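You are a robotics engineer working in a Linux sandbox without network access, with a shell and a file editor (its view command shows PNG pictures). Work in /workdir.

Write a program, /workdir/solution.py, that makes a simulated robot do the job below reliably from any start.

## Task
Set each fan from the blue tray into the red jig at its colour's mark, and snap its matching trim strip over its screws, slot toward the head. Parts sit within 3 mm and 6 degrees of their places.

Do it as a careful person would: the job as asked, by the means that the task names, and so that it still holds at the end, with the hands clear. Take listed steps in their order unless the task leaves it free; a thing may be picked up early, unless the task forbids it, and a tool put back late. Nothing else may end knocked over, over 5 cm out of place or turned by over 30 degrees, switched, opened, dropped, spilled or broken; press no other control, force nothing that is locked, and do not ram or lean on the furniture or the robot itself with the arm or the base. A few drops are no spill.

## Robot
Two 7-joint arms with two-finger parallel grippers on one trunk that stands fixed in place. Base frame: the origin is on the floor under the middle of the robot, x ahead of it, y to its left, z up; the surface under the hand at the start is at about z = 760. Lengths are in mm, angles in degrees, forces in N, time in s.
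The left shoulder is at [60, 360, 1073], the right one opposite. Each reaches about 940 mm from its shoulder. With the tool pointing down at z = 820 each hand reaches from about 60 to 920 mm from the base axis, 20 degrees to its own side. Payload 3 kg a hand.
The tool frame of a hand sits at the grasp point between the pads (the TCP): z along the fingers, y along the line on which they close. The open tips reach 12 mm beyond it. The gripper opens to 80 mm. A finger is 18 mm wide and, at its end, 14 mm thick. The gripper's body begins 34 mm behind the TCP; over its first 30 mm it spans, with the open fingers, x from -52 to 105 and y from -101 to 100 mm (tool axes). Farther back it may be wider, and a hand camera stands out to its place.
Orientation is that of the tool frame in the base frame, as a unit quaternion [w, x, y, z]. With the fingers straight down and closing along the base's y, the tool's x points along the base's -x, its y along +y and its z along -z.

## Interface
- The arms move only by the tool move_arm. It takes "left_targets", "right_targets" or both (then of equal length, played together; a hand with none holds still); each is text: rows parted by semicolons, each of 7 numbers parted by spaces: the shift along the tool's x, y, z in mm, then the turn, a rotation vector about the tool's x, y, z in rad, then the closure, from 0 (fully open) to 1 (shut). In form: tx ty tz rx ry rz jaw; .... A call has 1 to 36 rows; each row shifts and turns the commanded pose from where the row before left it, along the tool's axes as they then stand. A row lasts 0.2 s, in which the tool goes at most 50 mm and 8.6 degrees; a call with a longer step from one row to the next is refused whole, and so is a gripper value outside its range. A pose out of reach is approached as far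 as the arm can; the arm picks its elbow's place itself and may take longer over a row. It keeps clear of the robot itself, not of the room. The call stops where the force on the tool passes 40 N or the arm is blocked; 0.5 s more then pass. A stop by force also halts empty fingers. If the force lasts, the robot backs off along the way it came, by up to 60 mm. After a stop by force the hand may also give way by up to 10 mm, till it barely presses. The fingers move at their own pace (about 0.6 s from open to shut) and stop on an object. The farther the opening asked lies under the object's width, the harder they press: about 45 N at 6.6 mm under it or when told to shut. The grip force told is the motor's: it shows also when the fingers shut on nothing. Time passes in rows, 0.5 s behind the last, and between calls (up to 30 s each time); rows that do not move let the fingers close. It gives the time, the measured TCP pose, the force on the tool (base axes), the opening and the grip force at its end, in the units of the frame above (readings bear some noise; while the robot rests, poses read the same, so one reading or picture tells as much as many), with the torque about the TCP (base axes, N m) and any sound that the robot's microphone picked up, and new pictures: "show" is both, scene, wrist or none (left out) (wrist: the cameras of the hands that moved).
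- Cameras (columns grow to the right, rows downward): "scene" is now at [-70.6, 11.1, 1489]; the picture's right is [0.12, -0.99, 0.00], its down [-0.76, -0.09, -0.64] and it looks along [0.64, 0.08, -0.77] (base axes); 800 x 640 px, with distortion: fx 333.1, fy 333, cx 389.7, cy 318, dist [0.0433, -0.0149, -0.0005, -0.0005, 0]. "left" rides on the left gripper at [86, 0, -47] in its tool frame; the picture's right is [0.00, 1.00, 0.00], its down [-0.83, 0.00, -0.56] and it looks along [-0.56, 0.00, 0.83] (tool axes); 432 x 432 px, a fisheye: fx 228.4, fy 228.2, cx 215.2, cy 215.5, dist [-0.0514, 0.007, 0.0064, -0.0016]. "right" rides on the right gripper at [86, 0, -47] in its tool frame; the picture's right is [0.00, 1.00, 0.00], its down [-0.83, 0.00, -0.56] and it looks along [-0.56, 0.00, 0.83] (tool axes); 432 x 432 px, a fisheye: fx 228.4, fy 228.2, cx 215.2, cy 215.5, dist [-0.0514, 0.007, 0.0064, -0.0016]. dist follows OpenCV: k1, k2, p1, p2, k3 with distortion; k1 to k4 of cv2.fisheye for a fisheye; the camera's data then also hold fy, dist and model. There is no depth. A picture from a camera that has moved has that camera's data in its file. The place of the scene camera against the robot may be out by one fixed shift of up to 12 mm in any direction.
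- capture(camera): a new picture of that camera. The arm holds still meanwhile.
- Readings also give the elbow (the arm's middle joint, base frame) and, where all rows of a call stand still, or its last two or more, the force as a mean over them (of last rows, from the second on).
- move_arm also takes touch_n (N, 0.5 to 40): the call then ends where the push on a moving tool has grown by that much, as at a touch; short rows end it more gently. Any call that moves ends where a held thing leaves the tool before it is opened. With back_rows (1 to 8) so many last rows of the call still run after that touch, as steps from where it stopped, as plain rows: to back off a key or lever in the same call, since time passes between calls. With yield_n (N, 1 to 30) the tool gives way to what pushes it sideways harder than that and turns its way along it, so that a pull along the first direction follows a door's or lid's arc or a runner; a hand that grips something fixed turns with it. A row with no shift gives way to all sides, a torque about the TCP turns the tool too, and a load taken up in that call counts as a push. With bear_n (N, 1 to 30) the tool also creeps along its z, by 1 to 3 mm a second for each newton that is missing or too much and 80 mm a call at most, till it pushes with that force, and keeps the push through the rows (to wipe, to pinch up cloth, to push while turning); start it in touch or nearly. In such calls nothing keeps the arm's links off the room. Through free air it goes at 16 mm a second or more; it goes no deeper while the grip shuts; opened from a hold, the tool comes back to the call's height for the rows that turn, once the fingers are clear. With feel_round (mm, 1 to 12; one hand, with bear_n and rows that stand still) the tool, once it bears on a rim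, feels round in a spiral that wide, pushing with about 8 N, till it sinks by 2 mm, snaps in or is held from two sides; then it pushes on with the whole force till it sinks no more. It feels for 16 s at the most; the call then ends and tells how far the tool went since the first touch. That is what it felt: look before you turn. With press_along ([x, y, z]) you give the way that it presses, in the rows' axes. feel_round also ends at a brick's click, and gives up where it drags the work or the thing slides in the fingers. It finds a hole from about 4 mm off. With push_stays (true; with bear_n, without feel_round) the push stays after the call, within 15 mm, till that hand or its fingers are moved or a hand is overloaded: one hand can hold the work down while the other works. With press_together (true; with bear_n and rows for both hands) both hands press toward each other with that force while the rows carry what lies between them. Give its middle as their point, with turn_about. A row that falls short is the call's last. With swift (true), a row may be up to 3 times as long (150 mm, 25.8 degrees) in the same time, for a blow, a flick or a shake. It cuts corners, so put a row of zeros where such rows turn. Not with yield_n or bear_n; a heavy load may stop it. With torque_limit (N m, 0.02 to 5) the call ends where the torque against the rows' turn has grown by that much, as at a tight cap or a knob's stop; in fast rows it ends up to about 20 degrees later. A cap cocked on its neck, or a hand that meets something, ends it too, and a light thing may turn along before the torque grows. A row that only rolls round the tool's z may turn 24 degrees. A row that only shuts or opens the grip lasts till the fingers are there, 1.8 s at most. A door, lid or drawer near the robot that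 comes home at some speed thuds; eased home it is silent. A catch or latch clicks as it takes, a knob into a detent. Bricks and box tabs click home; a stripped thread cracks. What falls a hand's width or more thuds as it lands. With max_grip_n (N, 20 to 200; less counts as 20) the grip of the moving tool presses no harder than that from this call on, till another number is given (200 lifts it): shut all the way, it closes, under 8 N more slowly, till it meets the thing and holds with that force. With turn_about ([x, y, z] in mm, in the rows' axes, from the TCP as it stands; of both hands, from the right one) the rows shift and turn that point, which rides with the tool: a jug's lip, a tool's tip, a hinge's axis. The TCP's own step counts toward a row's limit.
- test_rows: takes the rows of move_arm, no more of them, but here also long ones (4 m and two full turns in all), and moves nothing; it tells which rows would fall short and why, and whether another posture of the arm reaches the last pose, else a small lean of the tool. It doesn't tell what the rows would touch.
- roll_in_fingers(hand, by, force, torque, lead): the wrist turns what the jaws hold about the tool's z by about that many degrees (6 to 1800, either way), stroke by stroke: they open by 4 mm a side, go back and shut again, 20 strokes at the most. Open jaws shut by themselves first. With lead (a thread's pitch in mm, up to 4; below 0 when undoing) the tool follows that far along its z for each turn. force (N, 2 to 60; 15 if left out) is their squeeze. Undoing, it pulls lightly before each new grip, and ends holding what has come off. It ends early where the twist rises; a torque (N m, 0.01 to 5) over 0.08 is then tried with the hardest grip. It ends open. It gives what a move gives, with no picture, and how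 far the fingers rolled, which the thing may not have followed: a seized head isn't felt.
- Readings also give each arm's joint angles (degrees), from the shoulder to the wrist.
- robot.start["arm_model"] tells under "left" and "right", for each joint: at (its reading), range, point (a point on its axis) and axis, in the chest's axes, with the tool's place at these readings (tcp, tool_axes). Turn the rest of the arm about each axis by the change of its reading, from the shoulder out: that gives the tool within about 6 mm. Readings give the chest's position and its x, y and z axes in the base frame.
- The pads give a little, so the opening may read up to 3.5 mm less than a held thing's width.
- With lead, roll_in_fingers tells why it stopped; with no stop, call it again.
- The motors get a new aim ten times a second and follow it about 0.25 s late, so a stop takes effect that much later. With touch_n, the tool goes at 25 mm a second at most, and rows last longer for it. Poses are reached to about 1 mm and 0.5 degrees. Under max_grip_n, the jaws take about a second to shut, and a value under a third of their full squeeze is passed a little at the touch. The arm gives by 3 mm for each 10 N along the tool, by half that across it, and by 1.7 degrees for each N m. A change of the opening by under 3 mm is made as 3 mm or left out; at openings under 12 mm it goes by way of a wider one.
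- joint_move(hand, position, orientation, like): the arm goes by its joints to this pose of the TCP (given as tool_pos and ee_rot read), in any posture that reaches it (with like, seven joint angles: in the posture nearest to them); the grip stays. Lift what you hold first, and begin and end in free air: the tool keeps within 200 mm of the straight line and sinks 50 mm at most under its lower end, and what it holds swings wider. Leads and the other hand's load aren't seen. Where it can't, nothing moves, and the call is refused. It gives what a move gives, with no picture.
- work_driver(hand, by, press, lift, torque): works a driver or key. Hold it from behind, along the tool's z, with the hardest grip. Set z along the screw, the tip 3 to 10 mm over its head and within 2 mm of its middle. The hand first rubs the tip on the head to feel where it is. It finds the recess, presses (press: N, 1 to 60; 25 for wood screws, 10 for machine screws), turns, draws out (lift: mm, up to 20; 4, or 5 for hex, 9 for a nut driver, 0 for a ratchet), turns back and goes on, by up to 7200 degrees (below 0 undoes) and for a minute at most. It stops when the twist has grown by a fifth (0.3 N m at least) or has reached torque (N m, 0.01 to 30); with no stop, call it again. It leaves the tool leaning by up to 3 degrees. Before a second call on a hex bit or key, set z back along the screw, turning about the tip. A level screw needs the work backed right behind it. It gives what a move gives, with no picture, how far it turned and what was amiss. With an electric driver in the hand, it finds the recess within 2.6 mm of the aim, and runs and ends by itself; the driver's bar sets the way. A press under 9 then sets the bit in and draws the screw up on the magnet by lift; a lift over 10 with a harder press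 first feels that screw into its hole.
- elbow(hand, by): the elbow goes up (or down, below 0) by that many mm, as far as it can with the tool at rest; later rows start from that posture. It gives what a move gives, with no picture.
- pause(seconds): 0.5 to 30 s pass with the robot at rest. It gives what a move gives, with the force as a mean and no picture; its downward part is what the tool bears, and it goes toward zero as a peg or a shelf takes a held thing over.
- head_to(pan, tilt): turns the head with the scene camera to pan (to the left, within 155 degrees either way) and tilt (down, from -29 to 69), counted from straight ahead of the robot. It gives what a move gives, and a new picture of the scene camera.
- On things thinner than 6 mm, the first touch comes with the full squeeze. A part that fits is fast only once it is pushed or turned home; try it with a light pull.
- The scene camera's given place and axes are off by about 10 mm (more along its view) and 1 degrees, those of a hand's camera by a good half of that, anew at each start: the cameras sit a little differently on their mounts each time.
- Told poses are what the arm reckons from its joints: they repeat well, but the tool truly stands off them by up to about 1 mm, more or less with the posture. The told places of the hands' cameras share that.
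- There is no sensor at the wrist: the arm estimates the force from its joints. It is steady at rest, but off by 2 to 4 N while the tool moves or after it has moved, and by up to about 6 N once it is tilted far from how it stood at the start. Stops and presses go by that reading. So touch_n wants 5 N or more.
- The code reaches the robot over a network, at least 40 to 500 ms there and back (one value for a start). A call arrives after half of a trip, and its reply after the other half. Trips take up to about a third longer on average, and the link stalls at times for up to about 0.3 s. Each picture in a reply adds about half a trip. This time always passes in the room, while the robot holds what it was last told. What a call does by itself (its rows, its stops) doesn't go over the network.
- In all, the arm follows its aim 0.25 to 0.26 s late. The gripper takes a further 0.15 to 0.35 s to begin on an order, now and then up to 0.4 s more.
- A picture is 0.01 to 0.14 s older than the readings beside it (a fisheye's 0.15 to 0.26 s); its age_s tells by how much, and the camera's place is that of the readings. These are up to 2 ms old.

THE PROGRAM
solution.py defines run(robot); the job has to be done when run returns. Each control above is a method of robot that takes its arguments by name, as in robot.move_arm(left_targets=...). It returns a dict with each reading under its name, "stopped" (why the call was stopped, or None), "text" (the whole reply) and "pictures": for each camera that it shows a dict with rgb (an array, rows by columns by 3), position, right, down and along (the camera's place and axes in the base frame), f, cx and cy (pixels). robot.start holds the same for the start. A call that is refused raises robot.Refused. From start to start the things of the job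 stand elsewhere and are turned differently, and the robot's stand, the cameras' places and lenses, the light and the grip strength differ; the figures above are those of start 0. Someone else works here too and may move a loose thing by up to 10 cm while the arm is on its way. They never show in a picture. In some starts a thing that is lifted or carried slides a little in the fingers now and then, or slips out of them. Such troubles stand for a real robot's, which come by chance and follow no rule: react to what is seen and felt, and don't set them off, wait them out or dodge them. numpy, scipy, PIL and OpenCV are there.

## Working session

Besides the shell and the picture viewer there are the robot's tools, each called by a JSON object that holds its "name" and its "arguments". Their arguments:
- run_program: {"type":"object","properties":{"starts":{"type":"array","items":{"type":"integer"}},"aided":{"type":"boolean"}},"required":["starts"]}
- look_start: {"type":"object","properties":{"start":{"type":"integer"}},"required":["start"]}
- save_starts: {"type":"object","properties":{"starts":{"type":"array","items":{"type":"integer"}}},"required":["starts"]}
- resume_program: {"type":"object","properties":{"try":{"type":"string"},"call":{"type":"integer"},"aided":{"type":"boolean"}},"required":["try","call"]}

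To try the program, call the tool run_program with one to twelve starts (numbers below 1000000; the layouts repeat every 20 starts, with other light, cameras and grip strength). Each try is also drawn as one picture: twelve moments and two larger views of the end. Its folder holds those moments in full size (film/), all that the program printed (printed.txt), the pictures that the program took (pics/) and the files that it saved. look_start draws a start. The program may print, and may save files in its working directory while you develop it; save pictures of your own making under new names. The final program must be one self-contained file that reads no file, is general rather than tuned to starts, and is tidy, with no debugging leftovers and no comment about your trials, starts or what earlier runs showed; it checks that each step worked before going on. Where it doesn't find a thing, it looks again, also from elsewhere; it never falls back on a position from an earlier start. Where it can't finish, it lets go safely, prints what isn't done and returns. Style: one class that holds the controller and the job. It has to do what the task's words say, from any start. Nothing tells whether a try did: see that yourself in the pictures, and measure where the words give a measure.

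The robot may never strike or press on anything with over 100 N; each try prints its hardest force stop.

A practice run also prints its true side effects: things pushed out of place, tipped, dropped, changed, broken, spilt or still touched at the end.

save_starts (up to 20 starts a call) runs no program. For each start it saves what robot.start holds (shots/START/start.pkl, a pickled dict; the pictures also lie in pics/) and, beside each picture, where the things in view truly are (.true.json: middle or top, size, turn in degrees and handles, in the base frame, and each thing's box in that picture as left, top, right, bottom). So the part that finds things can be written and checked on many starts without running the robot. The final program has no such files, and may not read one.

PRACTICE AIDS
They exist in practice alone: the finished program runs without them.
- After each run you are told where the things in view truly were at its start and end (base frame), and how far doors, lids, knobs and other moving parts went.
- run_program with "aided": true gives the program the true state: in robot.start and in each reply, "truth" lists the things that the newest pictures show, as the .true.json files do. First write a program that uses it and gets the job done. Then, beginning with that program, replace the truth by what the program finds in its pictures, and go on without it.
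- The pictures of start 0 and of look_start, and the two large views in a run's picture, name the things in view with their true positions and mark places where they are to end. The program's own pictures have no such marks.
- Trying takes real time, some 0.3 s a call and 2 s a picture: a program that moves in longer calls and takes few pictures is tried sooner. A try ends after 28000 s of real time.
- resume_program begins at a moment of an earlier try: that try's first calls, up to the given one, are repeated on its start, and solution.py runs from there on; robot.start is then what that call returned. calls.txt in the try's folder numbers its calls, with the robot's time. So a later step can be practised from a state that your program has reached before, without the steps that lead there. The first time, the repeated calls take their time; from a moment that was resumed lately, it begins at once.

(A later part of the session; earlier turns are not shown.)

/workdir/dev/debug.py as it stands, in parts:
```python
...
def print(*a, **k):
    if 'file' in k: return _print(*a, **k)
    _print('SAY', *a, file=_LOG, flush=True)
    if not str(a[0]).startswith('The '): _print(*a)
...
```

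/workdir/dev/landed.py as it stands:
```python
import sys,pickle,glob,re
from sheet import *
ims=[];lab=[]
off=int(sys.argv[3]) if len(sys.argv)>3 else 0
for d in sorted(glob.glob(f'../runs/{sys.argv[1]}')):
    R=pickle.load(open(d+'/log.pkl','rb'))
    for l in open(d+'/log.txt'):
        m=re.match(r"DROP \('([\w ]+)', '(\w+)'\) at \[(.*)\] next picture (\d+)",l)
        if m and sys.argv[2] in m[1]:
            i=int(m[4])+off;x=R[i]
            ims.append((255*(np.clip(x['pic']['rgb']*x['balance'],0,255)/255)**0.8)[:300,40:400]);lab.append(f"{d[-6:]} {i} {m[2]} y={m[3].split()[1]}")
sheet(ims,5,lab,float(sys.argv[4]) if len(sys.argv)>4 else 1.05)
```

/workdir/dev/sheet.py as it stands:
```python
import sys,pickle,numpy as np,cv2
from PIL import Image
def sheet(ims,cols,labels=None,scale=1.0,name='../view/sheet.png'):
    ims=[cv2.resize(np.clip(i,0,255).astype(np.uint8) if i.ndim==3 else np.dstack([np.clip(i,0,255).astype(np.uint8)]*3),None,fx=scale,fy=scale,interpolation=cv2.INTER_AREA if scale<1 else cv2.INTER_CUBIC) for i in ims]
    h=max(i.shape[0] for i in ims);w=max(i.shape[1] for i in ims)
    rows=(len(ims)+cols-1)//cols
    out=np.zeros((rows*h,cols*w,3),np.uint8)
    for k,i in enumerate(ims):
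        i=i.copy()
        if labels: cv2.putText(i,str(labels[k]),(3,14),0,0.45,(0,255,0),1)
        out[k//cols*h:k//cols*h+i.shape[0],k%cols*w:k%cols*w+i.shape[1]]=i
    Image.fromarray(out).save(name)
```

{"name": "run_program", "arguments": {"starts": [46,47,48,49,50,51], "aided": true}}

```text
start 46: the program ran to its end; ended at 1321 s after 778 calls; force stops 2, the hardest at 40 N; side effects: none; picture: runs/013_start46/film.png
truly, at the start (base frame, mm): pink tray fan middle [667.0, 345.0, 789.0], turned 4.0 degrees; blue tray fan middle [657.0, 493.0, 789.0], turned 4.0 degrees; yellow tray fan middle [671.0, 271.0, 789.0], turned 4.0 degrees; purple tray fan middle [662.0, 419.0, 789.0], turned 4.0 degrees; pink trim strip middle [645.0, -203.0, 777.0], turned 0.0 degrees; blue trim strip middle [645.0, -291.0, 777.0], turned 0.0 degrees; yellow trim strip middle [645.0, -159.0, 777.0], turned 0.0 degrees; purple trim strip middle [645.0, -247.0, 777.0], turned 0.0 degrees; fan tray middle [665.0, 383.0, 767.0], turned -86.0 degrees; batch card middle [870.0, -220.0, 760.0], turned -90.0 degrees; carton flap middle [927.0, -60.0, 950.0], turned to -0.0 degrees (shut 0.0, open 150.0); fan carton middle [930.0, -60.0, 855.0], turned -90.0 degrees; trim strip middle [865.0, 190.0, 801.0], turned 0.0 degrees; trim strip middle [865.0, 365.0, 801.0], turned 0.0 degrees; finished hand fan middle [876.0, 190.0, 783.0], turned 0.0 degrees; finished hand fan middle [876.0, 365.0, 783.0], turned 0.0 degrees
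truly, at the end (base frame, mm): pink tray fan middle [669.0, 164.0, 797.0], turned 0.0 degrees; blue tray fan middle [669.0, 87.0, 799.0], turned 0.0 degrees; yellow tray fan middle [666.0, 270.0, 789.0], turned 4.0 degrees; purple tray fan middle [669.0, -64.0, 797.0], turned 0.0 degrees; pink trim strip middle [629.0, 58.0, 778.0], turned 92.0 degrees; blue trim strip middle [645.0, -291.0, 777.0], turned 0.0 degrees; yellow trim strip middle [647.0, -156.0, 769.0], turned -53.0 degrees; purple trim strip middle [628.0, -64.0, 813.0], turned 0.0 degrees; fan tray middle [665.0, 383.0, 767.0], turned -86.0 degrees
truly, parts that move: carton flap turns from 0 (shut) to 150 (open) degrees: -0 at the start, -0 to 125 on the way, -0 at the end; carton flap turns from 0 (shut) to 150 (open) degrees: -0 at the start, -0 to -0 on the way, -0 at the end; carton flap turns from 0 (shut) to 150 (open) degrees: 125 at the start, 125 to 125 on the way, 125 at the end; fan impeller turns from 0 (shut) to 360 (open) degrees: 0 at the start, 0 to 0 on the way, -0 at the end; fan head turns from 0 (shut) to 80 (open) degrees: 0 at the start, 0 to 40 on the way, 0 at the end; top pedestal drawer slides from 0 (shut) to 455 (open) mm: 0 at the start, 0 to 0 on the way, 0 at the end; fan head turns from 0 (shut) to 80 (open) degrees: 0 at the start, 0 to 0 on the way, 0 at the end; fan head turns from 0 (shut) to 80 (open) degrees: 0 at the start, 0 to 0 on the way, 0 at the end
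Not done: the yellow fan is not in the jig.
Not done: the pink fan has no strip snapped on.
Not done: the blue fan is not in the jig.

start 47: the program ran to its end; ended at 2025 s after 1010 calls; force stops 0; side effects: none; picture: runs/013_start47/film.png
truly, at the start (base frame, mm): pink tray fan middle [571.0, 328.0, 789.0], turned 1.0 degrees; blue tray fan middle [567.0, 476.0, 789.0], turned 1.0 degrees; yellow tray fan middle [573.0, 254.0, 789.0], turned 1.0 degrees; purple tray fan middle [569.0, 402.0, 789.0], turned 1.0 degrees; pink trim strip middle [545.0, -253.0, 777.0], turned 0.0 degrees; blue trim strip middle [545.0, -341.0, 777.0], turned 0.0 degrees; yellow trim strip middle [545.0, -209.0, 777.0], turned 0.0 degrees; purple trim strip middle [545.0, -297.0, 777.0], turned 0.0 degrees; fan tray middle [571.0, 365.0, 767.0], turned -89.0 degrees; trim strip middle [765.0, 315.0, 801.0], turned 0.0 degrees; carton flap middle [827.0, -110.0, 950.0], turned to -0.0 degrees (shut 0.0, open 150.0); finished hand fan middle [776.0, 315.0, 783.0], turned 0.0 degrees; trim strip middle [765.0, 140.0, 801.0], turned 0.0 degrees; fan head middle [864.0, 315.0, 788.0], turned to 0.0 degrees (shut 0.0, open 80.0); fan carton middle [830.0, -110.0, 855.0], turned -90.0 degrees; finished hand fan middle [776.0, 140.0, 783.0], turned 0.0 degrees
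truly, at the end (base frame, mm): pink tray fan middle [568.0, 114.0, 797.0], turned 0.0 degrees; blue tray fan middle [593.0, 648.0, 785.0], turned -163.0 degrees; yellow tray fan middle [568.0, -38.0, 797.0], turned 0.0 degrees; purple tray fan middle [568.0, -114.0, 797.0], turned 0.0 degrees; pink trim strip middle [531.0, 53.0, 776.0], turned 79.0 degrees; blue trim strip middle [545.0, -341.0, 777.0], turned 0.0 degrees; yellow trim strip middle [527.0, -38.0, 813.0], turned 0.0 degrees; purple trim strip middle [527.0, -114.0, 813.0], turned 0.0 degrees; fan tray middle [571.0, 365.0, 767.0], turned -89.0 degrees; trim strip middle [765.0, 315.0, 801.0], turned 0.0 degrees; finished hand fan middle [776.0, 315.0, 783.0], turned 0.0 degrees
truly, parts that move: carton flap turns from 0 (shut) to 150 (open) degrees: -0 at the start, -0 to 125 on the way, -0 at the end; fan head turns from 0 (shut) to 80 (open) degrees: 0 at the start, 0 to 40 on the way, 0 at the end; carton flap turns from 0 (shut) to 150 (open) degrees: -0 at the start, -0 to -0 on the way, -0 at the end; carton flap turns from 0 (shut) to 150 (open) degrees: 125 at the start, 125 to 125 on the way, 125 at the end; top pedestal drawer slides from 0 (shut) to 455 (open) mm: 0 at the start, 0 to 0 on the way, 0 at the end; fan impeller turns from 0 (shut) to 360 (open) degrees: 0 at the start, 0 to 0 on the way, 0 at the end; fan head turns from 0 (shut) to 80 (open) degrees: 0 at the start, 0 to 0 on the way, 0 at the end; fan head turns from 0 (shut) to 80 (open) degrees: 0 at the start, 0 to 0 on the way, 0 at the end
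Not done: the pink fan has no strip snapped on.
Not done: the blue fan is not in the jig.

start 48: the program ran to its end; ended at 869 s after 473 calls; force stops 0; side effects: none; picture: runs/013_start48/film.png
truly, at the start (base frame, mm): pink tray fan middle [561.0, 352.0, 789.0], turned 2.0 degrees; blue tray fan middle [556.0, 500.0, 789.0], turned 2.0 degrees; yellow tray fan middle [564.0, 278.0, 789.0], turned 2.0 degrees; purple tray fan middle [558.0, 426.0, 789.0], turned 2.0 degrees; pink trim strip middle [545.0, -253.0, 777.0], turned 0.0 degrees; blue trim strip middle [545.0, -341.0, 777.0], turned 0.0 degrees; yellow trim strip middle [545.0, -209.0, 777.0], turned 0.0 degrees; purple trim strip middle [545.0, -297.0, 777.0], turned 0.0 degrees; carton flap middle [827.0, -110.0, 950.0], turned to -0.0 degrees (shut 0.0, open 150.0); fan carton middle [830.0, -110.0, 855.0], turned -90.0 degrees; batch card middle [770.0, -270.0, 760.0], turned -90.0 degrees; carton flap middle [882.0, 0.0, 979.0], turned to 125.0 degrees (shut 0.0, open 150.0); fan tray middle [561.0, 389.0, 767.0], turned -88.0 degrees; fan carton middle [830.0, 0.0, 855.0], turned -90.0 degrees; trim strip middle [765.0, 315.0, 801.0], turned 0.0 degrees; trim strip middle [765.0, 140.0, 801.0], turned 0.0 degrees
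truly, at the end (base frame, mm): pink tray fan middle [568.0, 114.0, 797.0], turned 0.0 degrees; blue tray fan middle [568.0, 38.0, 797.0], turned 0.0 degrees; yellow tray fan middle [569.0, -38.0, 797.0], turned 0.0 degrees; purple tray fan middle [569.0, -114.0, 797.0], turned 0.0 degrees; pink trim strip middle [527.0, 114.0, 813.0], turned 0.0 degrees; blue trim strip middle [527.0, 38.0, 813.0], turned 0.0 degrees; yellow trim strip middle [527.0, -38.0, 813.0], turned 0.0 degrees; purple trim strip middle [528.0, -114.0, 813.0], turned 0.0 degrees; fan tray middle [561.0, 389.0, 767.0], turned -88.0 degrees; trim strip middle [765.0, 315.0, 801.0], turned 0.0 degrees; finished hand fan middle [776.0, 315.0, 783.0], turned 0.0 degrees
truly, parts that move: carton flap turns from 0 (shut) to 150 (open) degrees: -0 at the start, -0 to -0 on the way, -0 at the end; carton flap turns from 0 (shut) to 150 (open) degrees: 125 at the start, 125 to 125 on the way, 125 at the end; fan head turns from 0 (shut) to 80 (open) degrees: 0 at the start, 0 to 40 on the way, 0 at the end; carton flap turns from 0 (shut) to 150 (open) degrees: -0 at the start, -0 to 125 on the way, -0 at the end; top pedestal drawer slides from 0 (shut) to 455 (open) mm: 0 at the start, 0 to 0 on the way, 0 at the end; fan impeller turns from 0 (shut) to 360 (open) degrees: 0 at the start, 0 to 0 on the way, 0 at the end; fan head turns from 0 (shut) to 80 (open) degrees: 0 at the start, 0 to 0 on the way, 0 at the end; fan head turns from 0 (shut) to 80 (open) degrees: 0 at the start, 0 to 0 on the way, 0 at the end

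start 49: the program ran to its end; ended at 726 s after 387 calls; force stops 0; side effects: none; picture: runs/013_start49/film.png
truly, at the start (base frame, mm): pink tray fan middle [615.0, 424.0, 789.0], turned 1.0 degrees; blue tray fan middle [612.0, 572.0, 789.0], turned 1.0 degrees; yellow tray fan middle [617.0, 350.0, 789.0], turned 1.0 degrees; purple tray fan middle [613.0, 498.0, 789.0], turned 1.0 degrees; pink trim strip middle [595.0, -153.0, 777.0], turned 0.0 degrees; blue trim strip middle [595.0, -241.0, 777.0], turned 0.0 degrees; yellow trim strip middle [595.0, -109.0, 777.0], turned 0.0 degrees; purple trim strip middle [595.0, -197.0, 777.0], turned 0.0 degrees; fan tray middle [615.0, 461.0, 767.0], turned -89.0 degrees; trim strip middle [815.0, 415.0, 801.0], turned 0.0 degrees
truly, at the end (base frame, mm): pink tray fan middle [619.0, 214.0, 797.0], turned 0.0 degrees; blue tray fan middle [618.0, 138.0, 797.0], turned 0.0 degrees; yellow tray fan middle [618.0, 62.0, 797.0], turned 0.0 degrees; purple tray fan middle [618.0, -14.0, 797.0], turned 0.0 degrees; pink trim strip middle [578.0, 214.0, 813.0], turned 0.0 degrees; blue trim strip middle [577.0, 138.0, 813.0], turned 0.0 degrees; yellow trim strip middle [577.0, 62.0, 813.0], turned 0.0 degrees; purple trim strip middle [577.0, -14.0, 813.0], turned 0.0 degrees; fan tray middle [615.0, 461.0, 767.0], turned -89.0 degrees
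truly, parts that move: carton flap turns from 0 (shut) to 150 (open) degrees: -0 at the start, -0 to -0 on the way, -0 at the end; carton flap turns from 0 (shut) to 150 (open) degrees: 125 at the start, 125 to 125 on the way, 125 at the end; fan head turns from 0 (shut) to 80 (open) degrees: 0 at the start, 0 to 0 on the way, 0 at the end; top pedestal drawer slides from 0 (shut) to 455 (open) mm: 0 at the start, 0 to 0 on the way, 0 at the end; carton flap turns from 0 (shut) to 150 (open) degrees: -0 at the start, -0 to 125 on the way, -0 at the end; fan impeller turns from 0 (shut) to 360 (open) degrees: 0 at the start, 0 to 0 on the way, 0 at the end; fan head turns from 0 (shut) to 80 (open) degrees: 0 at the start, 0 to 0 on the way, 0 at the end; fan head turns from 0 (shut) to 80 (open) degrees: 0 at the start, 0 to 0 on the way, 0 at the end

start 50: the program ran to its end; ended at 1052 s after 648 calls; force stops 1, the hardest at 40 N; side effects: none; picture: runs/013_start50/film.png
truly, at the start (base frame, mm): pink tray fan middle [609.0, 349.0, 789.0], turned 2.0 degrees; blue tray fan middle [603.0, 497.0, 789.0], turned 2.0 degrees; yellow tray fan middle [612.0, 275.0, 789.0], turned 2.0 degrees; purple tray fan middle [606.0, 423.0, 789.0], turned 2.0 degrees; pink trim strip middle [595.0, -253.0, 777.0], turned 0.0 degrees; blue trim strip middle [595.0, -341.0, 777.0], turned 0.0 degrees; yellow trim strip middle [595.0, -209.0, 777.0], turned 0.0 degrees; purple trim strip middle [595.0, -297.0, 777.0], turned 0.0 degrees; carton flap middle [877.0, -110.0, 950.0], turned to -0.0 degrees (shut 0.0, open 150.0); fan carton middle [880.0, -110.0, 855.0], turned -90.0 degrees; batch card middle [820.0, -270.0, 760.0], turned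 -90.0 degrees; carton flap middle [932.0, 0.0, 979.0], turned to 125.0 degrees (shut 0.0, open 150.0); fan tray middle [608.0, 386.0, 767.0], turned -88.0 degrees; fan carton middle [880.0, 0.0, 855.0], turned -90.0 degrees
truly, at the end (base frame, mm): pink tray fan middle [618.0, 114.0, 797.0], turned 0.0 degrees; blue tray fan middle [617.0, 38.0, 796.0], turned 0.0 degrees; yellow tray fan middle [619.0, -38.0, 797.0], turned 0.0 degrees; purple tray fan middle [618.0, -114.0, 797.0], turned 0.0 degrees; pink trim strip middle [577.0, 114.0, 813.0], turned 0.0 degrees; blue trim strip middle [530.0, 7.0, 771.0], turned 172.0 degrees; yellow trim strip middle [577.0, -38.0, 813.0], turned 0.0 degrees; purple trim strip middle [577.0, -114.0, 813.0], turned 0.0 degrees; fan tray middle [608.0, 386.0, 767.0], turned -88.0 degrees
truly, parts that move: carton flap turns from 0 (shut) to 150 (open) degrees: -0 at the start, -0 to -0 on the way, -0 at the end; carton flap turns from 0 (shut) to 150 (open) degrees: 125 at the start, 125 to 125 on the way, 125 at the end; fan head turns from 0 (shut) to 80 (open) degrees: 0 at the start, 0 to 40 on the way, 0 at the end; carton flap turns from 0 (shut) to 150 (open) degrees: -0 at the start, -0 to 125 on the way, -0 at the end; top pedestal drawer slides from 0 (shut) to 455 (open) mm: 0 at the start, 0 to 0 on the way, 0 at the end; fan impeller turns from 0 (shut) to 360 (open) degrees: 0 at the start, 0 to 0 on the way, 0 at the end; direction switch slides from 0 (shut) to 8 (open) mm: -0 at the start, -0 to -0 on the way, -0 at the end; fan head turns from 0 (shut) to 80 (open) degrees: 0 at the start, 0 to 0 on the way, 0 at the end
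Not done: the blue fan has no strip snapped on.

start 51: the program ran to its end; ended at 1313 s after 865 calls; force stops 0; side effects: none; picture: runs/013_start51/film.png
truly, at the start (base frame, mm): pink tray fan middle [564.0, 267.0, 789.0], turned 0.0 degrees; blue tray fan middle [563.0, 415.0, 789.0], turned 0.0 degrees; yellow tray fan middle [565.0, 193.0, 789.0], turned 0.0 degrees; purple tray fan middle [564.0, 341.0, 789.0], turned 0.0 degrees; pink trim strip middle [545.0, -303.0, 777.0], turned 0.0 degrees; blue trim strip middle [545.0, -391.0, 777.0], turned 0.0 degrees; yellow trim strip middle [545.0, -259.0, 777.0], turned 0.0 degrees; purple trim strip middle [545.0, -347.0, 777.0], turned 0.0 degrees; fan tray middle [565.0, 304.0, 767.0], turned -90.0 degrees; trim strip middle [765.0, 265.0, 801.0], turned 0.0 degrees; finished hand fan middle [776.0, 265.0, 783.0], turned 0.0 degrees; carton flap middle [827.0, -160.0, 950.0], turned to -0.0 degrees (shut 0.0, open 150.0); trim strip middle [765.0, 90.0, 801.0], turned 0.0 degrees; finished hand fan middle [776.0, 90.0, 783.0], turned 0.0 degrees; batch card middle [770.0, -320.0, 760.0], turned -90.0 degrees; fan carton middle [830.0, -160.0, 855.0], turned -90.0 degrees
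truly, at the end (base frame, mm): pink tray fan middle [554.0, 291.0, 789.0], turned -11.0 degrees; blue tray fan middle [568.0, -12.0, 797.0], turned 0.0 degrees; yellow tray fan middle [568.0, -88.0, 797.0], turned 0.0 degrees; purple tray fan middle [565.0, -164.0, 801.0], turned 0.0 degrees; pink trim strip middle [545.0, -303.0, 777.0], turned 0.0 degrees; blue trim strip middle [527.0, -12.0, 813.0], turned 0.0 degrees; yellow trim strip middle [540.0, -163.0, 780.0], turned 101.0 degrees; purple trim strip middle [545.0, -347.0, 777.0], turned 0.0 degrees; fan tray middle [565.0, 304.0, 767.0], turned -90.0 degrees; trim strip middle [765.0, 265.0, 801.0], turned 0.0 degrees; finished hand fan middle [776.0, 265.0, 783.0], turned 0.0 degrees
truly, parts that move: carton flap turns from 0 (shut) to 150 (open) degrees: -0 at the start, -0 to 125 on the way, -0 at the end; carton flap turns from 0 (shut) to 150 (open) degrees: -0 at the start, -0 to -0 on the way, -0 at the end; carton flap turns from 0 (shut) to 150 (open) degrees: 125 at the start, 125 to 125 on the way, 125 at the end; fan head turns from 0 (shut) to 80 (open) degrees: 0 at the start, 0 to 40 on the way, 0 at the end; top pedestal drawer slides from 0 (shut) to 455 (open) mm: 0 at the start, 0 to 0 on the way, 0 at the end; fan impeller turns from 0 (shut) to 360 (open) degrees: 0 at the start, 0 to 0 on the way, -0 at the end; fan head turns from 0 (shut) to 80 (open) degrees: 0 at the start, 0 to 0 on the way, 0 at the end; fan head turns from 0 (shut) to 80 (open) degrees: 0 at the start, 0 to 0 on the way, 0 at the end
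Not done: the yellow fan has no strip snapped on.
Not done: the pink fan is not in the jig.
Not done: the purple fan has no strip snapped on.
```

```bash
cd /workdir/dev; cat > ev.py <<'E'
import sys,glob,re
for d in sorted(glob.glob(f'../runs/{sys.argv[1]}')):
    print('==',d[8:]);last=None;n=0
    for l in open(d+'/log.txt'):
        l=l.rstrip()
        if l.startswith('DROP'): l=re.sub(r"[('),]|trim ","",l);l=re.sub(r'\s+',' ',l)
        elif l.startswith('SAY'): l='  '+l[8:].replace('trim ','')[:70]
        elif l.startswith('  locate') and len(sys.argv)>2 and (' 50 [' in l or len(sys.argv)>3):
            m=re.match(r'  locate +(\w+) (\w+) \[(\d+).*\] \d+ \[(.*)\] (.*)',l);l=f"    loc {m[3]} {[round(float(x)) for x in m[4].split()]} {m[5]}"
        else: continue
        print(l)
E
python ev.py '013*' | awk '/^DROP|^==/{n=0} {n++; if(n<=5) print}'; python landed.py '013*' fan 0 0.9
```

```text
== 013_start46
DROP fan pink at [-24. 293. 101. 4.] next picture 14
  pink fan: practice drop.
DROP strip pink at [-16. 51. 44. 90.] next picture 27
  pink strip: practice drop.
  pink strip: something is in the fingers' way.
  pink strip: there is no room for the fingers beside it.
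  pink strip: something is in the fingers' way.
DROP fan purple at [ -22. -114. 101. -8.] next picture 148
  purple fan: practice drop.
  purple fan: it does not lie upright where it was expected.
  done: the yellow fan is not in the jig.
  done: the pink fan has no strip snapped on.
== 013_start47
DROP fan pink at [-24. 114. 102. -0.] next picture 14
  pink fan: practice drop.
  pink fan: it does not lie upright where it was expected.
DROP strip pink at [-15. 52. 76. 90.] next picture 39
  pink strip: practice drop.
  pink strip: something is in the fingers' way.
  pink strip: something is in the fingers' way.
  pink strip: something is in the fingers' way.
DROP fan blue at [-20. 37. 103. -45.] next picture 82
  blue fan: practice drop.
  blue fan: it does not lie upright where it was expected.
  blue fan: it does not come to lie upright.
  blue fan: it does not lie upright where it was expected.
DROP fan purple at [ -22. -115. 101. -15.] next picture 190
  purple fan: practice drop.
  purple fan: it does not lie upright where it was expected.
DROP strip purple at [ -27. -114. 73. -0.] next picture 239
  purple strip: practice drop.
  done: the pink fan has no strip snapped on.
  done: the blue fan is not in the jig.
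== 013_start48
  pink fan: it is no longer where it was seen.
DROP fan pink at [-16. 277. 103. -90.] next picture 27
  pink fan: practice drop.
  pink fan: it does not lie upright where it was expected.
DROP fan blue at [-17. 496. 102. -83.] next picture 59
  blue fan: practice drop.
DROP fan yellow at [-16. 275. 101. -90.] next picture 79
  yellow fan: practice drop.
  purple strip: it has not dropped into its seat.
== 013_start49
DROP fan blue at [-17. 172. 103. -90.] next picture 30
  blue fan: practice drop.
  blue fan: its place could not be measured.
DROP fan yellow at [-17. 47. 101. -90.] next picture 58
  yellow fan: practice drop.
DROP fan purple at [-16. 344. 101. -90.] next picture 78
  purple fan: practice drop.
== 013_start50
  pink fan: stopped in row 5 (left hand): the held thing left the tool.
DROP fan blue at [-16. 393. 101. -90.] next picture 34
  blue fan: practice drop.
  blue fan: stopped in row 18 (left hand): the force on the tool passed 
DROP strip blue at [-20. 37. 77. 53.] next picture 59
  blue strip: practice drop.
  blue strip: it is no longer where it was seen.
  blue strip: there is no room for the fingers beside it.
  blue strip: it does not lie upright where it was expected.
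DROP fan yellow at [-16. -27. 102. -90.] next picture 94
  yellow fan: practice drop.
  yellow fan: it is no longer where it was seen.
DROP strip yellow at [-21. -38. 77. 53.] next picture 120
  yellow strip: practice drop.
DROP fan purple at [-20. 420. 101. -75.] next picture 131
  purple fan: practice drop.
DROP strip purple at [ -25. -115. 78. 8.] next picture 144
  purple strip: practice drop.
  done: the blue fan has no strip snapped on.
== 013_start51
DROP fan pink at [-21. 314. 102. -45.] next picture 14
  pink fan: practice drop.
  pink fan: it does not lie upright where it was expected.
  pink fan: there is no room for the fingers beside it.
  pink fan: something is in the fingers' way.
DROP fan blue at [-19. 463. 102. -60.] next picture 49
  blue fan: practice drop.
  blue fan: it does not go into its nest.
  blue fan: it does not lie upright where it was expected.
  blue fan: stopped in row 8 (left hand): the held thing left the tool.
DROP strip blue at [-21. 38. 79. 60.] next picture 86
  blue strip: practice drop.
DROP strip yellow at [ -16. -100. 78. 90.] next picture 106
  yellow strip: practice drop.
  yellow strip: something is in the fingers' way.
  yellow strip: there is no room for the fingers beside it.
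  yellow strip: something is in the fingers' way.
DROP fan purple at [ -15. -103. 102. -90.] next picture 169
  purple fan: practice drop.
  purple fan: it is no longer where it was seen.
  purple fan: the fan does not lie home in its nest.
  purple strip: the fan does not lie home in its nest.
```

View /workdir/view/sheet.png

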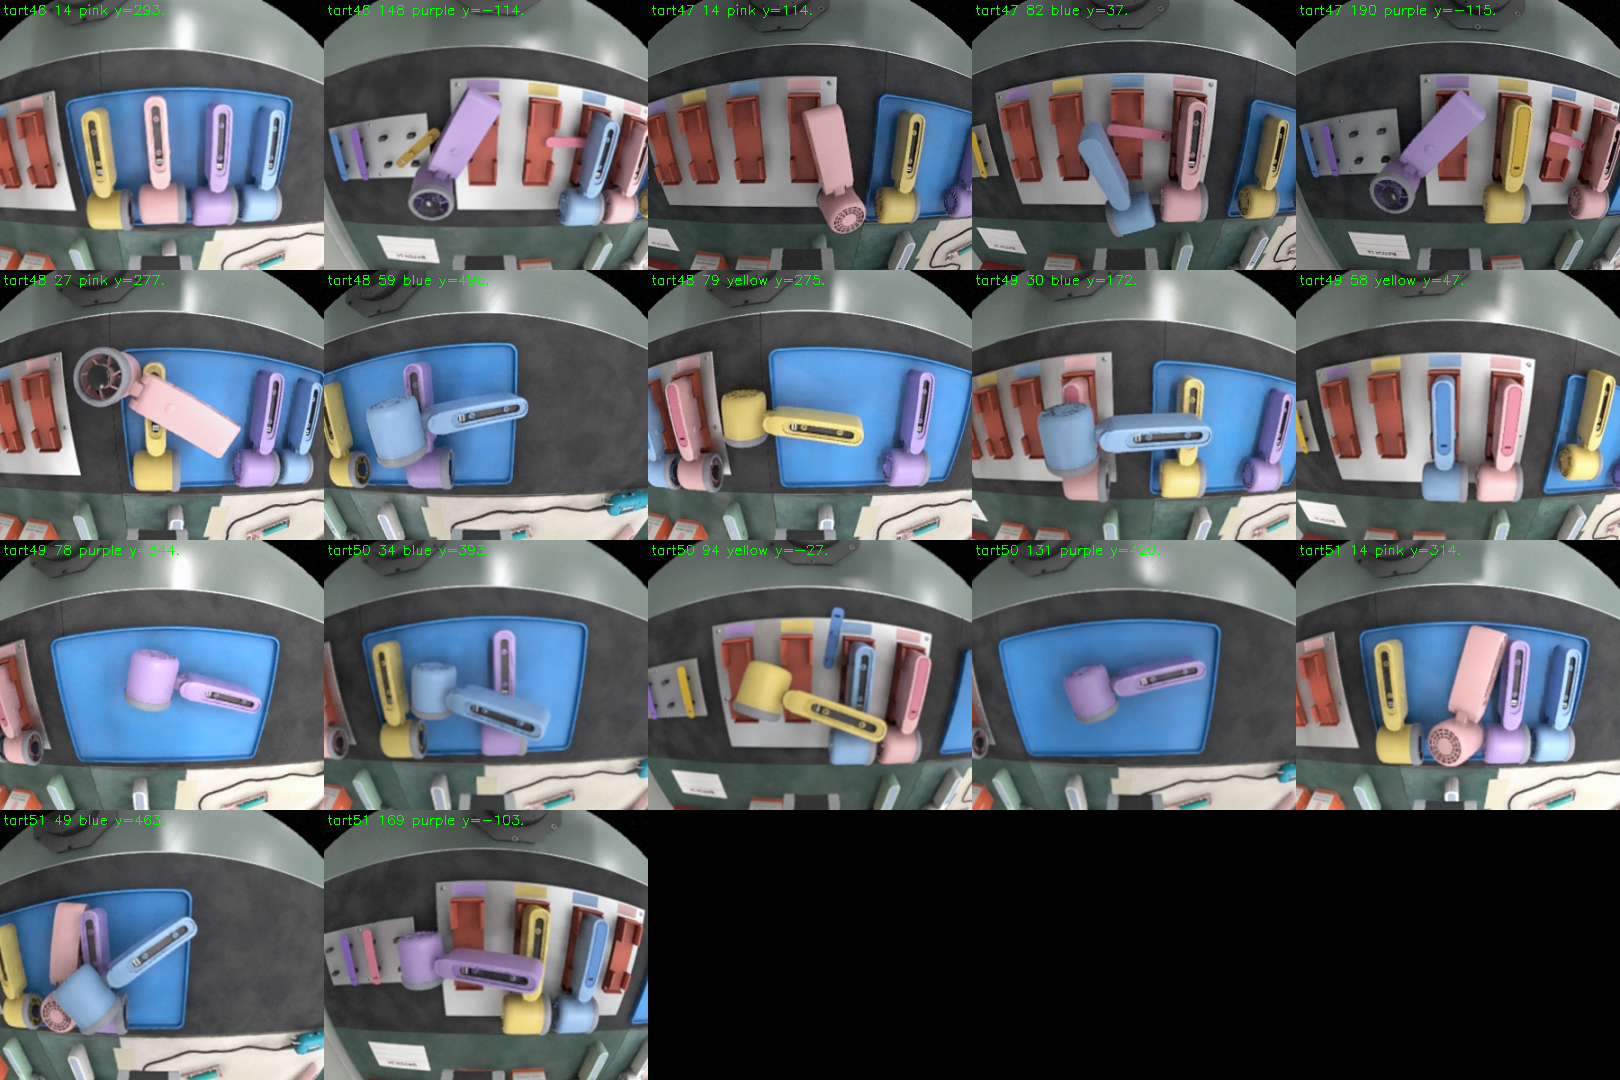

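```bash
cd /workdir/dev; grep -A34 -m1 "DROP ('trim" ../runs/013_start46/log.txt | grep -v picture | cut -c1-230 | tail -22; python landed.py '013*' strip 1 0.9
```

```text
#76 t=181.8 r  [-16.   50.4 210.2] F=[-0.3, -0.5, 0.0] w=0.0 err [ 0.5 -0.8  0.1 -0.1  0.2  0.3]  
  detect survey<bring<bring<fit_strip strip pink 27 [-15.73  15.78  12.83  96.    -3.54  -0.1 ]
#78 t=187.3 r  [-19.6  50.2  96. ] F=[1.2, 0.1, -0.2] w=22.0 err [-0.2 -0.1  0.5 -0.2 -0.1 -0.2]  
  detect approach<take<bring<bring strip pink 28 [-17.59  16.1   15.81  96.7   -5.76   0.04]
#80 t=190.1 r  [-17.5  15.2  88.7] F=[1.3, 0.1, 0.1] w=22.0 err [-0.1  0.1 -0.   0.2 -0.3  0.3]  
#81 t=193.6 r  [-17.5  14.9  37.9] F=[0.4, 0.1, 2.0] w=22.0 err [-0.1 -0.3 -0.8  0.2  0.2  0.1]  
  measure approach<take<bring<bring strip pink [28, 29] pose [-17.63  15.63  17.95  96.89  -4.48  -1.16] vs guess [-0.25  0.09  2.18  0.18  1.29 -1.18] 0.86
#83 t=196.3 r  [-17.2  15.7  35.1] F=[1.6, 0.8, 0.6] w=22.0 err [ 0.3  0.8  8.2 -0.5 -0.3  0.6] stopped in row 4 (right hand): the force on the tool changed by as muc 
SAY The pink trim strip: something is in the fingers' way.
#84 t=198.2 r let_go [-17.2  14.6 129.4] F=[1.0, -0.3, 0.4] w=22.0 err [ 0.  -0.9 -0.1  0.   0.2 -0. ]  
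#85 t=201.8 r  [  8.3 -59.  199.2] F=[0.3, 0.5, -0.3] w=22.0 err [ 0.7  0.1 -0.7  0.   0.2  0.1]  
#87 t=204.7 r  [ 62.3  16.1 199.9] F=[0.9, 0.4, 0.8] w=22.0 err [-0.2  0.2 -0.1  0.1 -0.   0.1]  
#89 t=207.5 r  [  7.3  91.  200.6] F=[0.7, 0.7, 0.6] w=22.0 err [-0.1  0.1  0.5  0.1 -0.1  0.1]  
  locate strip pink [30, 31, 32] round [-18.  16.  25.] 150 [-17.02  14.83  13.19 -84.44   1.6   38.51] 0.66
#91 t=211.7 r  [  7.3 -60.  135.4] F=[0.6, -0.8, 0.2] w=22.0 err [-0.8  0.3  0.5  0.1  0.2 -0.3]  
#93 t=214.5 r  [ 63.6  14.4 134.5] F=[0.2, -0.2, -0.2] w=22.0 err [ 0.6 -0.3 -0.5 -0.2  0.1  0.2]  
#95 t=217.3 r  [  7.9  90.4 135.6] F=[-0.2, 1.1, 0.0] w=22.0 err [-0.   0.7  0.5 -0.2 -0.2 -0.3]  
  locate strip pink [33, 34, 35] round [-17.  15.  25.] 50 [-16.14  15.62  14.38  97.03  -5.17  11.5 ] 0.76
#97 t=224.1 r  [-2.1 11.1 80. ] F=[0.5, 0.3, -0.1] w=26.0 err [-0.2 -0.3 -0.7  0.2  0.   0.3]  
#98 t=227.3 r  [-10.1  13.1  40. ] F=[0.2, -0.3, 1.9] w=26.0 err [ 4.3 -2.  17.8 -0.  -0.2 -0. ] stopped in row 13 (right hand): the force on the tool changed by as mu 
#99 t=228.6 r  [-2.3 11.8 79.9] F=[0.5, 0.0, 1.4] w=26.0 err [-0.4  0.4 -0.8 -0.   0.  -0.1]  
#100 t=229.6 r  [-5.9 39.  83.6] F=[0.4, -0.2, 0.1] w=26.0 err [-0.6  0.   0.3 -0.   0.  -0.1]  
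```

View /workdir/view/sheet.png

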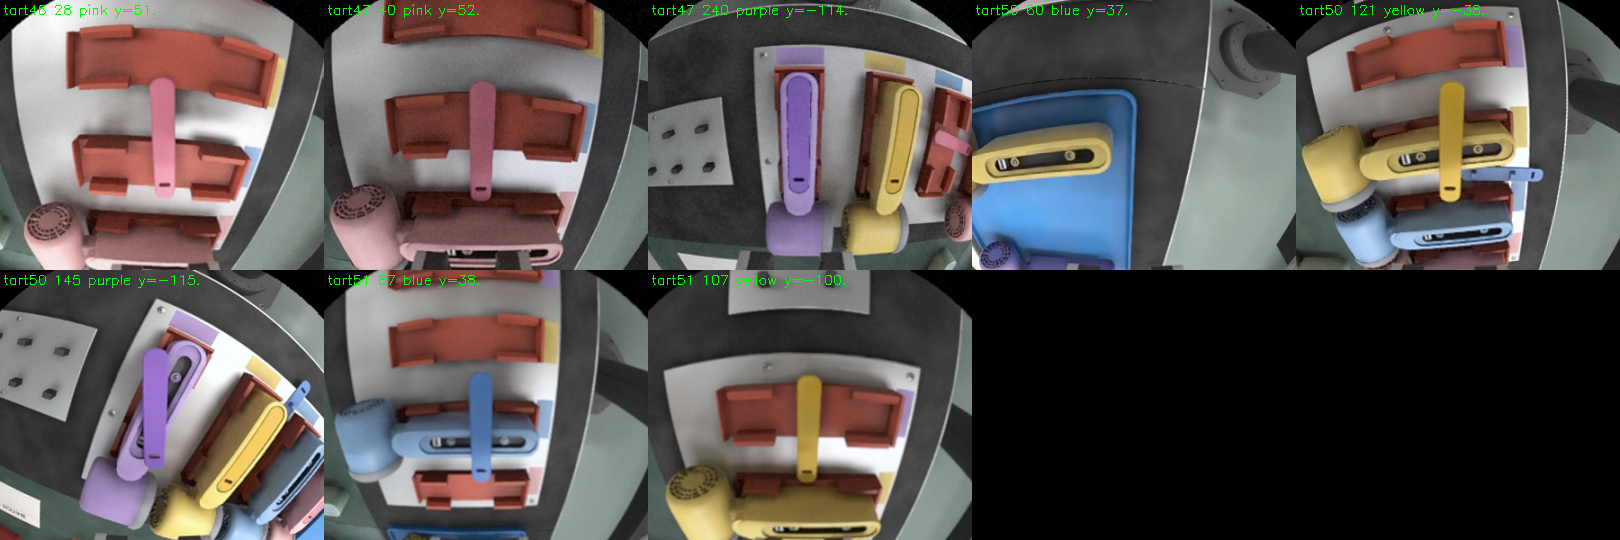

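```bash
cd /workdir/dev; f(){ grep -B$3 -A$4 -m1 "$2" ../runs/013_start$1/log.txt | grep -v ' picture ' | sed 's/err \[.*\] stopped/ stopped/; s/err \[[^]]*\]//' | cut -c1-190; echo; }; f 48 "no longer" 6 0; f 48 "not dropped" 20 0; f 50 "passed" 14 0; f 51 "does not go into" 24 0
```

```text
#27 t=75.7 l  [  1.6 319.6 211.2] F=[0.6, -0.8, 0.5] w=0.0   
  detect survey<bring<bring<set_fan fan pink 10 [ -6.01 326.72  -0.11   1.3   -2.59  -1.89]
#29 t=79.8 l  [ 31.7 327.3  85. ] F=[-0.9, -0.3, 1.2] w=38.1   
  detect approach<take<bring<bring fan pink 11 [-33.31 350.36  38.28   2.26  -2.24   0.09]
SAY The pink fan: it is no longer where it was seen.

#302 t=780.4 r  [  -8.  -297.1   87.3] F=[0.7, 0.7, 0.2] w=21.9   
#303 t=784.0 r  [  -7.6 -297.    38.2] F=[-1.8, 0.7, 1.4] w=21.9   
  measure approach<take<bring<bring strip purple [105, 106] pose [  -7.58 -296.67   12.06   -0.05   -0.94   -2.26] vs guess [ 0.45  0.04 -2.42 -0.07 -2.07 -2.22] 0.98
#305 t=787.9 r  [  -7.5 -296.7   21.3] F=[-1.5, 0.0, 0.0] w=21.9   
#306 t=790.1 r fingers<take<bring [  -7.6 -296.5   21.2] F=[-1.5, -0.2, 0.0] w=13.2   
  held take<bring<bring<fit_strip strip purple vs guess [-0.01  0.8   0.8  -0.37  0.48 -0.08]
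#308 t=802.2 r  [ -25.7 -114.6   72.9] F=[-0.4, 0.7, -0.7] w=13.2   
  held bring<bring<fit_strip strip purple vs guess [-2.78  0.07  2.9   0.08  2.61 -0.04]
#310 t=805.5 r  [ -23.3 -115.3   69.5] F=[-1.3, 1.5, 1.0] w=13.2   
#311 t=807.2 r  [ -22.5 -115.4   61.5] F=[-1.8, -0.7, 1.8] w=13.2  stopped in row 4 (right hand): the force on the tool changed by as muc 
#312 t=809.3 r fingers<fit_strip [ -22.5 -115.3   61.5] F=[-1.9, -0.5, 1.7] w=20.4   
#313 t=810.6 r  [ -22.4 -115.5   81.5] F=[0.1, 1.9, -1.7] w=20.4   
#314 t=812.0 r  [  10.1 -114.4  114.8] F=[-2.4, 1.3, 0.3] w=20.4   
#316 t=815.3 r  [ -25.4 -114.6   81.6] F=[0.0, 0.5, -0.2] w=20.4   
  measure strip_in_seat<fit_strip strip purple [109, 110] pose [ -22.8  -113.74   51.57   -0.73   -0.6     0.01] vs guess [ 2.61  0.6   0.87 -0.71 -0.6   0.01] 0.99
SAY The purple trim strip: it has not dropped into its seat.

#94 t=213.7 l  [-38.1 494.7  54.5] F=[0.4, 0.0, 1.5] w=37.8   
  measure approach<take<bring<bring fan blue [31, 32] pose [-41.63 494.46  36.35   2.26  -3.44   0.98] vs guess [ 0.09 -0.17 -0.31  0.07  0.12  1.04] 1.0
#96 t=217.5 l  [-37.7 494.6  25.4] F=[-0.2, -0.3, -0.4] w=37.8   
#97 t=219.5 l fingers<take<bring [-37.7 494.7  25.4] F=[-0.1, -0.5, -0.2] w=24.0   
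  held take<bring<bring<set_fan fan blue vs guess [ 0.07  0.34  0.21 -0.06  0.21  0.04]
#99 t=228.4 l fingers [-15.7 392.5 100.9] F=[1.1, 3.4, 0.6] w=0.0   
SAY The blue fan: practice drop.
#100 t=229.7 l let_go [-15.9 392.2 128.7] F=[-0.6, -0.8, -0.6] w=0.0   
#101 t=232.9 l  [-15.5 396.1 210.4] F=[0.0, 1.5, 0.0] w=0.0   
  detect survey<bring<bring<set_fan fan blue 34 [  35.31  434.14   30.29 -113.08   -4.07    0.28]
#103 t=238.8 l  [ 20.5 398.3  98.6] F=[-1.4, 0.3, 3.9] w=38.1  stopped in row 18 (left hand): the force on the tool passed its limit  

#162 t=310.1 l  [ -6.3 441.1  92.5] F=[0.6, 0.4, -0.3] w=38.0   
  detect approach<take<bring<bring fan blue 50 [-32.02 467.05  41.71 -59.27 -10.37  -0.14]
#164 t=313.1 l  [-29.7 462.9 110.4] F=[1.4, -0.1, -0.2] w=38.0   
#165 t=316.5 l  [-29.9 463.   60.3] F=[-0.1, 0.6, -0.5] w=38.0   
  measure approach<take<bring<bring fan blue [50, 51] pose [-33.81 470.27  45.4  -58.99 -15.24   1.61] vs guess [-2.96  0.1   4.29  0.27 -4.87  1.8 ] 0.82
#167 t=319.9 l  [-30.4 465.6  35.7] F=[-0.6, 0.3, -0.2] w=38.0   
#168 t=321.9 l fingers<take<bring [-30.3 465.6  35.9] F=[-0.3, 1.2, -0.6] w=23.8   
  held take<bring<bring<set_fan fan blue vs guess [-0.48  0.78  4.71  0.02 -7.49 -0.16]
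#170 t=334.4 l  [-23.7  38.5  63. ] F=[-0.3, 1.1, -1.7] w=23.8   
  held bring<bring<set_fan fan blue vs guess [13.43 -0.38 -2.71 -0.53  4.06 -0.12]
#172 t=336.8 l  [-36.2  37.5  66.4] F=[-0.3, -0.1, -3.3] w=23.8   
#173 t=339.3 l set_fan [-36.1  38.4  50.6] F=[-0.1, 0.5, -2.3] w=23.8  stopped in row 10 (left hand): the force on the tool changed by as muc 
#174 t=340.3 l  [-35.   38.4  66.5] F=[-0.2, 1.2, -1.9] w=23.8   
#175 t=343.4 l set_fan [-32.6  37.9  45.2] F=[0.4, 0.3, -1.1] w=23.8  stopped in row 12 (left hand): the force on the tool changed by as muc 
#176 t=344.4 l  [-38.3  38.2  67.3] F=[0.3, 0.3, -2.4] w=23.8   
#177 t=347.5 l set_fan [-37.9  37.8  44. ] F=[-0.1, 0.2, -0.5] w=23.8  stopped in row 13 (left hand): the force on the tool changed by as muc 
#178 t=348.5 l  [-33.1  38.4  66.6] F=[-0.5, 0.9, -2.1] w=23.8   
#179 t=351.7 l set_fan [-32.5  38.   42.5] F=[0.4, 1.9, -1.7] w=23.8  stopped in row 13 (left hand): the force on the tool changed by as muc 
#180 t=352.7 l  [-40.   38.4  66.5] F=[0.2, 0.4, -2.1] w=23.8   
#181 t=356.1 l set_fan [-38.4  38.4  42. ] F=[1.2, 0.1, 1.1] w=23.8  stopped in row 14 (left hand): the force on the tool changed by as muc 
SAY The blue fan: it does not go into its nest.
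```

```bash
cd /workdir/dev; python ev.py '013_start47' 1 | sed -n '/DROP fan blue/,/DROP fan purple/p' | head -24;  python ev.py '013_start46' 1 | grep -A12 -m1 "yellow fan"; python ev.py '013_start51' 1 | sed -n '/DROP fan purple/,$p' | head
```

```text
DROP fan blue at [-20. 37. 103. -45.] next picture 82
  blue fan: practice drop.
  blue fan: it does not lie upright where it was expected.
    loc 86 [-2, 8, 30, 18, 10, 179] 0.75
    loc 92 [17, 680, 1, 84, -4, -180] 0.86
    loc 98 [25, 682, 2, 87, -4, -179] 0.86
    loc 104 [17, 756, 0, -82, -4, 179] 0.91
  blue fan: it does not come to lie upright.
  blue fan: it does not lie upright where it was expected.
    loc 111 [19, 685, 2, 85, -4, -179] 0.85
    loc 117 [25, 756, 2, -86, -3, 178] 0.91
    loc 123 [23, 685, 1, 88, -4, -179] 0.87
    loc 129 [14, 757, 1, -81, -3, 179] 0.91
  blue fan: it does not come to lie upright.
  blue fan: it does not lie upright where it was expected.
    loc 136 [19, 686, 1, 85, -4, -180] 0.86
    loc 142 [17, 676, 2, 85, -4, -179] 0.86
    loc 148 [26, 756, 0, -87, -4, 179] 0.92
    loc 154 [19, 683, 1, 85, -5, -178] 0.86
  blue fan: it does not come to lie upright.
  blue fan: it does not lie upright where it was expected.
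    loc 161 [26, 755, 2, -86, -3, 179] 0.9
    loc 167 [17, 686, 1, 84, -4, -179] 0.87
  blue fan: stopped in row 30 (left hand): the held thing left the tool.
  yellow fan: it does not go into its nest.
  yellow fan: it does not lie upright where it was expected.
    loc 123 [-24, 218, 34, 5, -5, 2] 0.8
  yellow fan: it does not go into its nest.
  yellow fan: stopped in row 4 (left hand): the held thing left the tool
  yellow fan: it does not go into its nest.
  yellow fan: it does not go into its nest.
DROP fan purple at [ -22. -114. 101. -8.] next picture 148
  purple fan: practice drop.
  purple fan: it does not lie upright where it was expected.
    loc 152 [-53, -147, 36, -29, 2, 84] 0.82
    loc 158 [-34, 686, 36, 86, -3, 2] 0.94
  done: the yellow fan is not in the jig.
DROP fan purple at [ -15. -103. 102. -90.] next picture 169
  purple fan: practice drop.
  purple fan: it is no longer where it was seen.
    loc 174 [-6, -84, 73, -89, 20, 5] 0.82
    loc 180 [-5, 733, 35, -91, -4, -2] 0.97
  purple fan: the fan does not lie home in its nest.
  purple strip: the fan does not lie home in its nest.
  purple strip: the fan does not lie home in its nest.
  purple strip: the fan does not lie home in its nest.
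  purple strip: the fan does not lie home in its nest.
```

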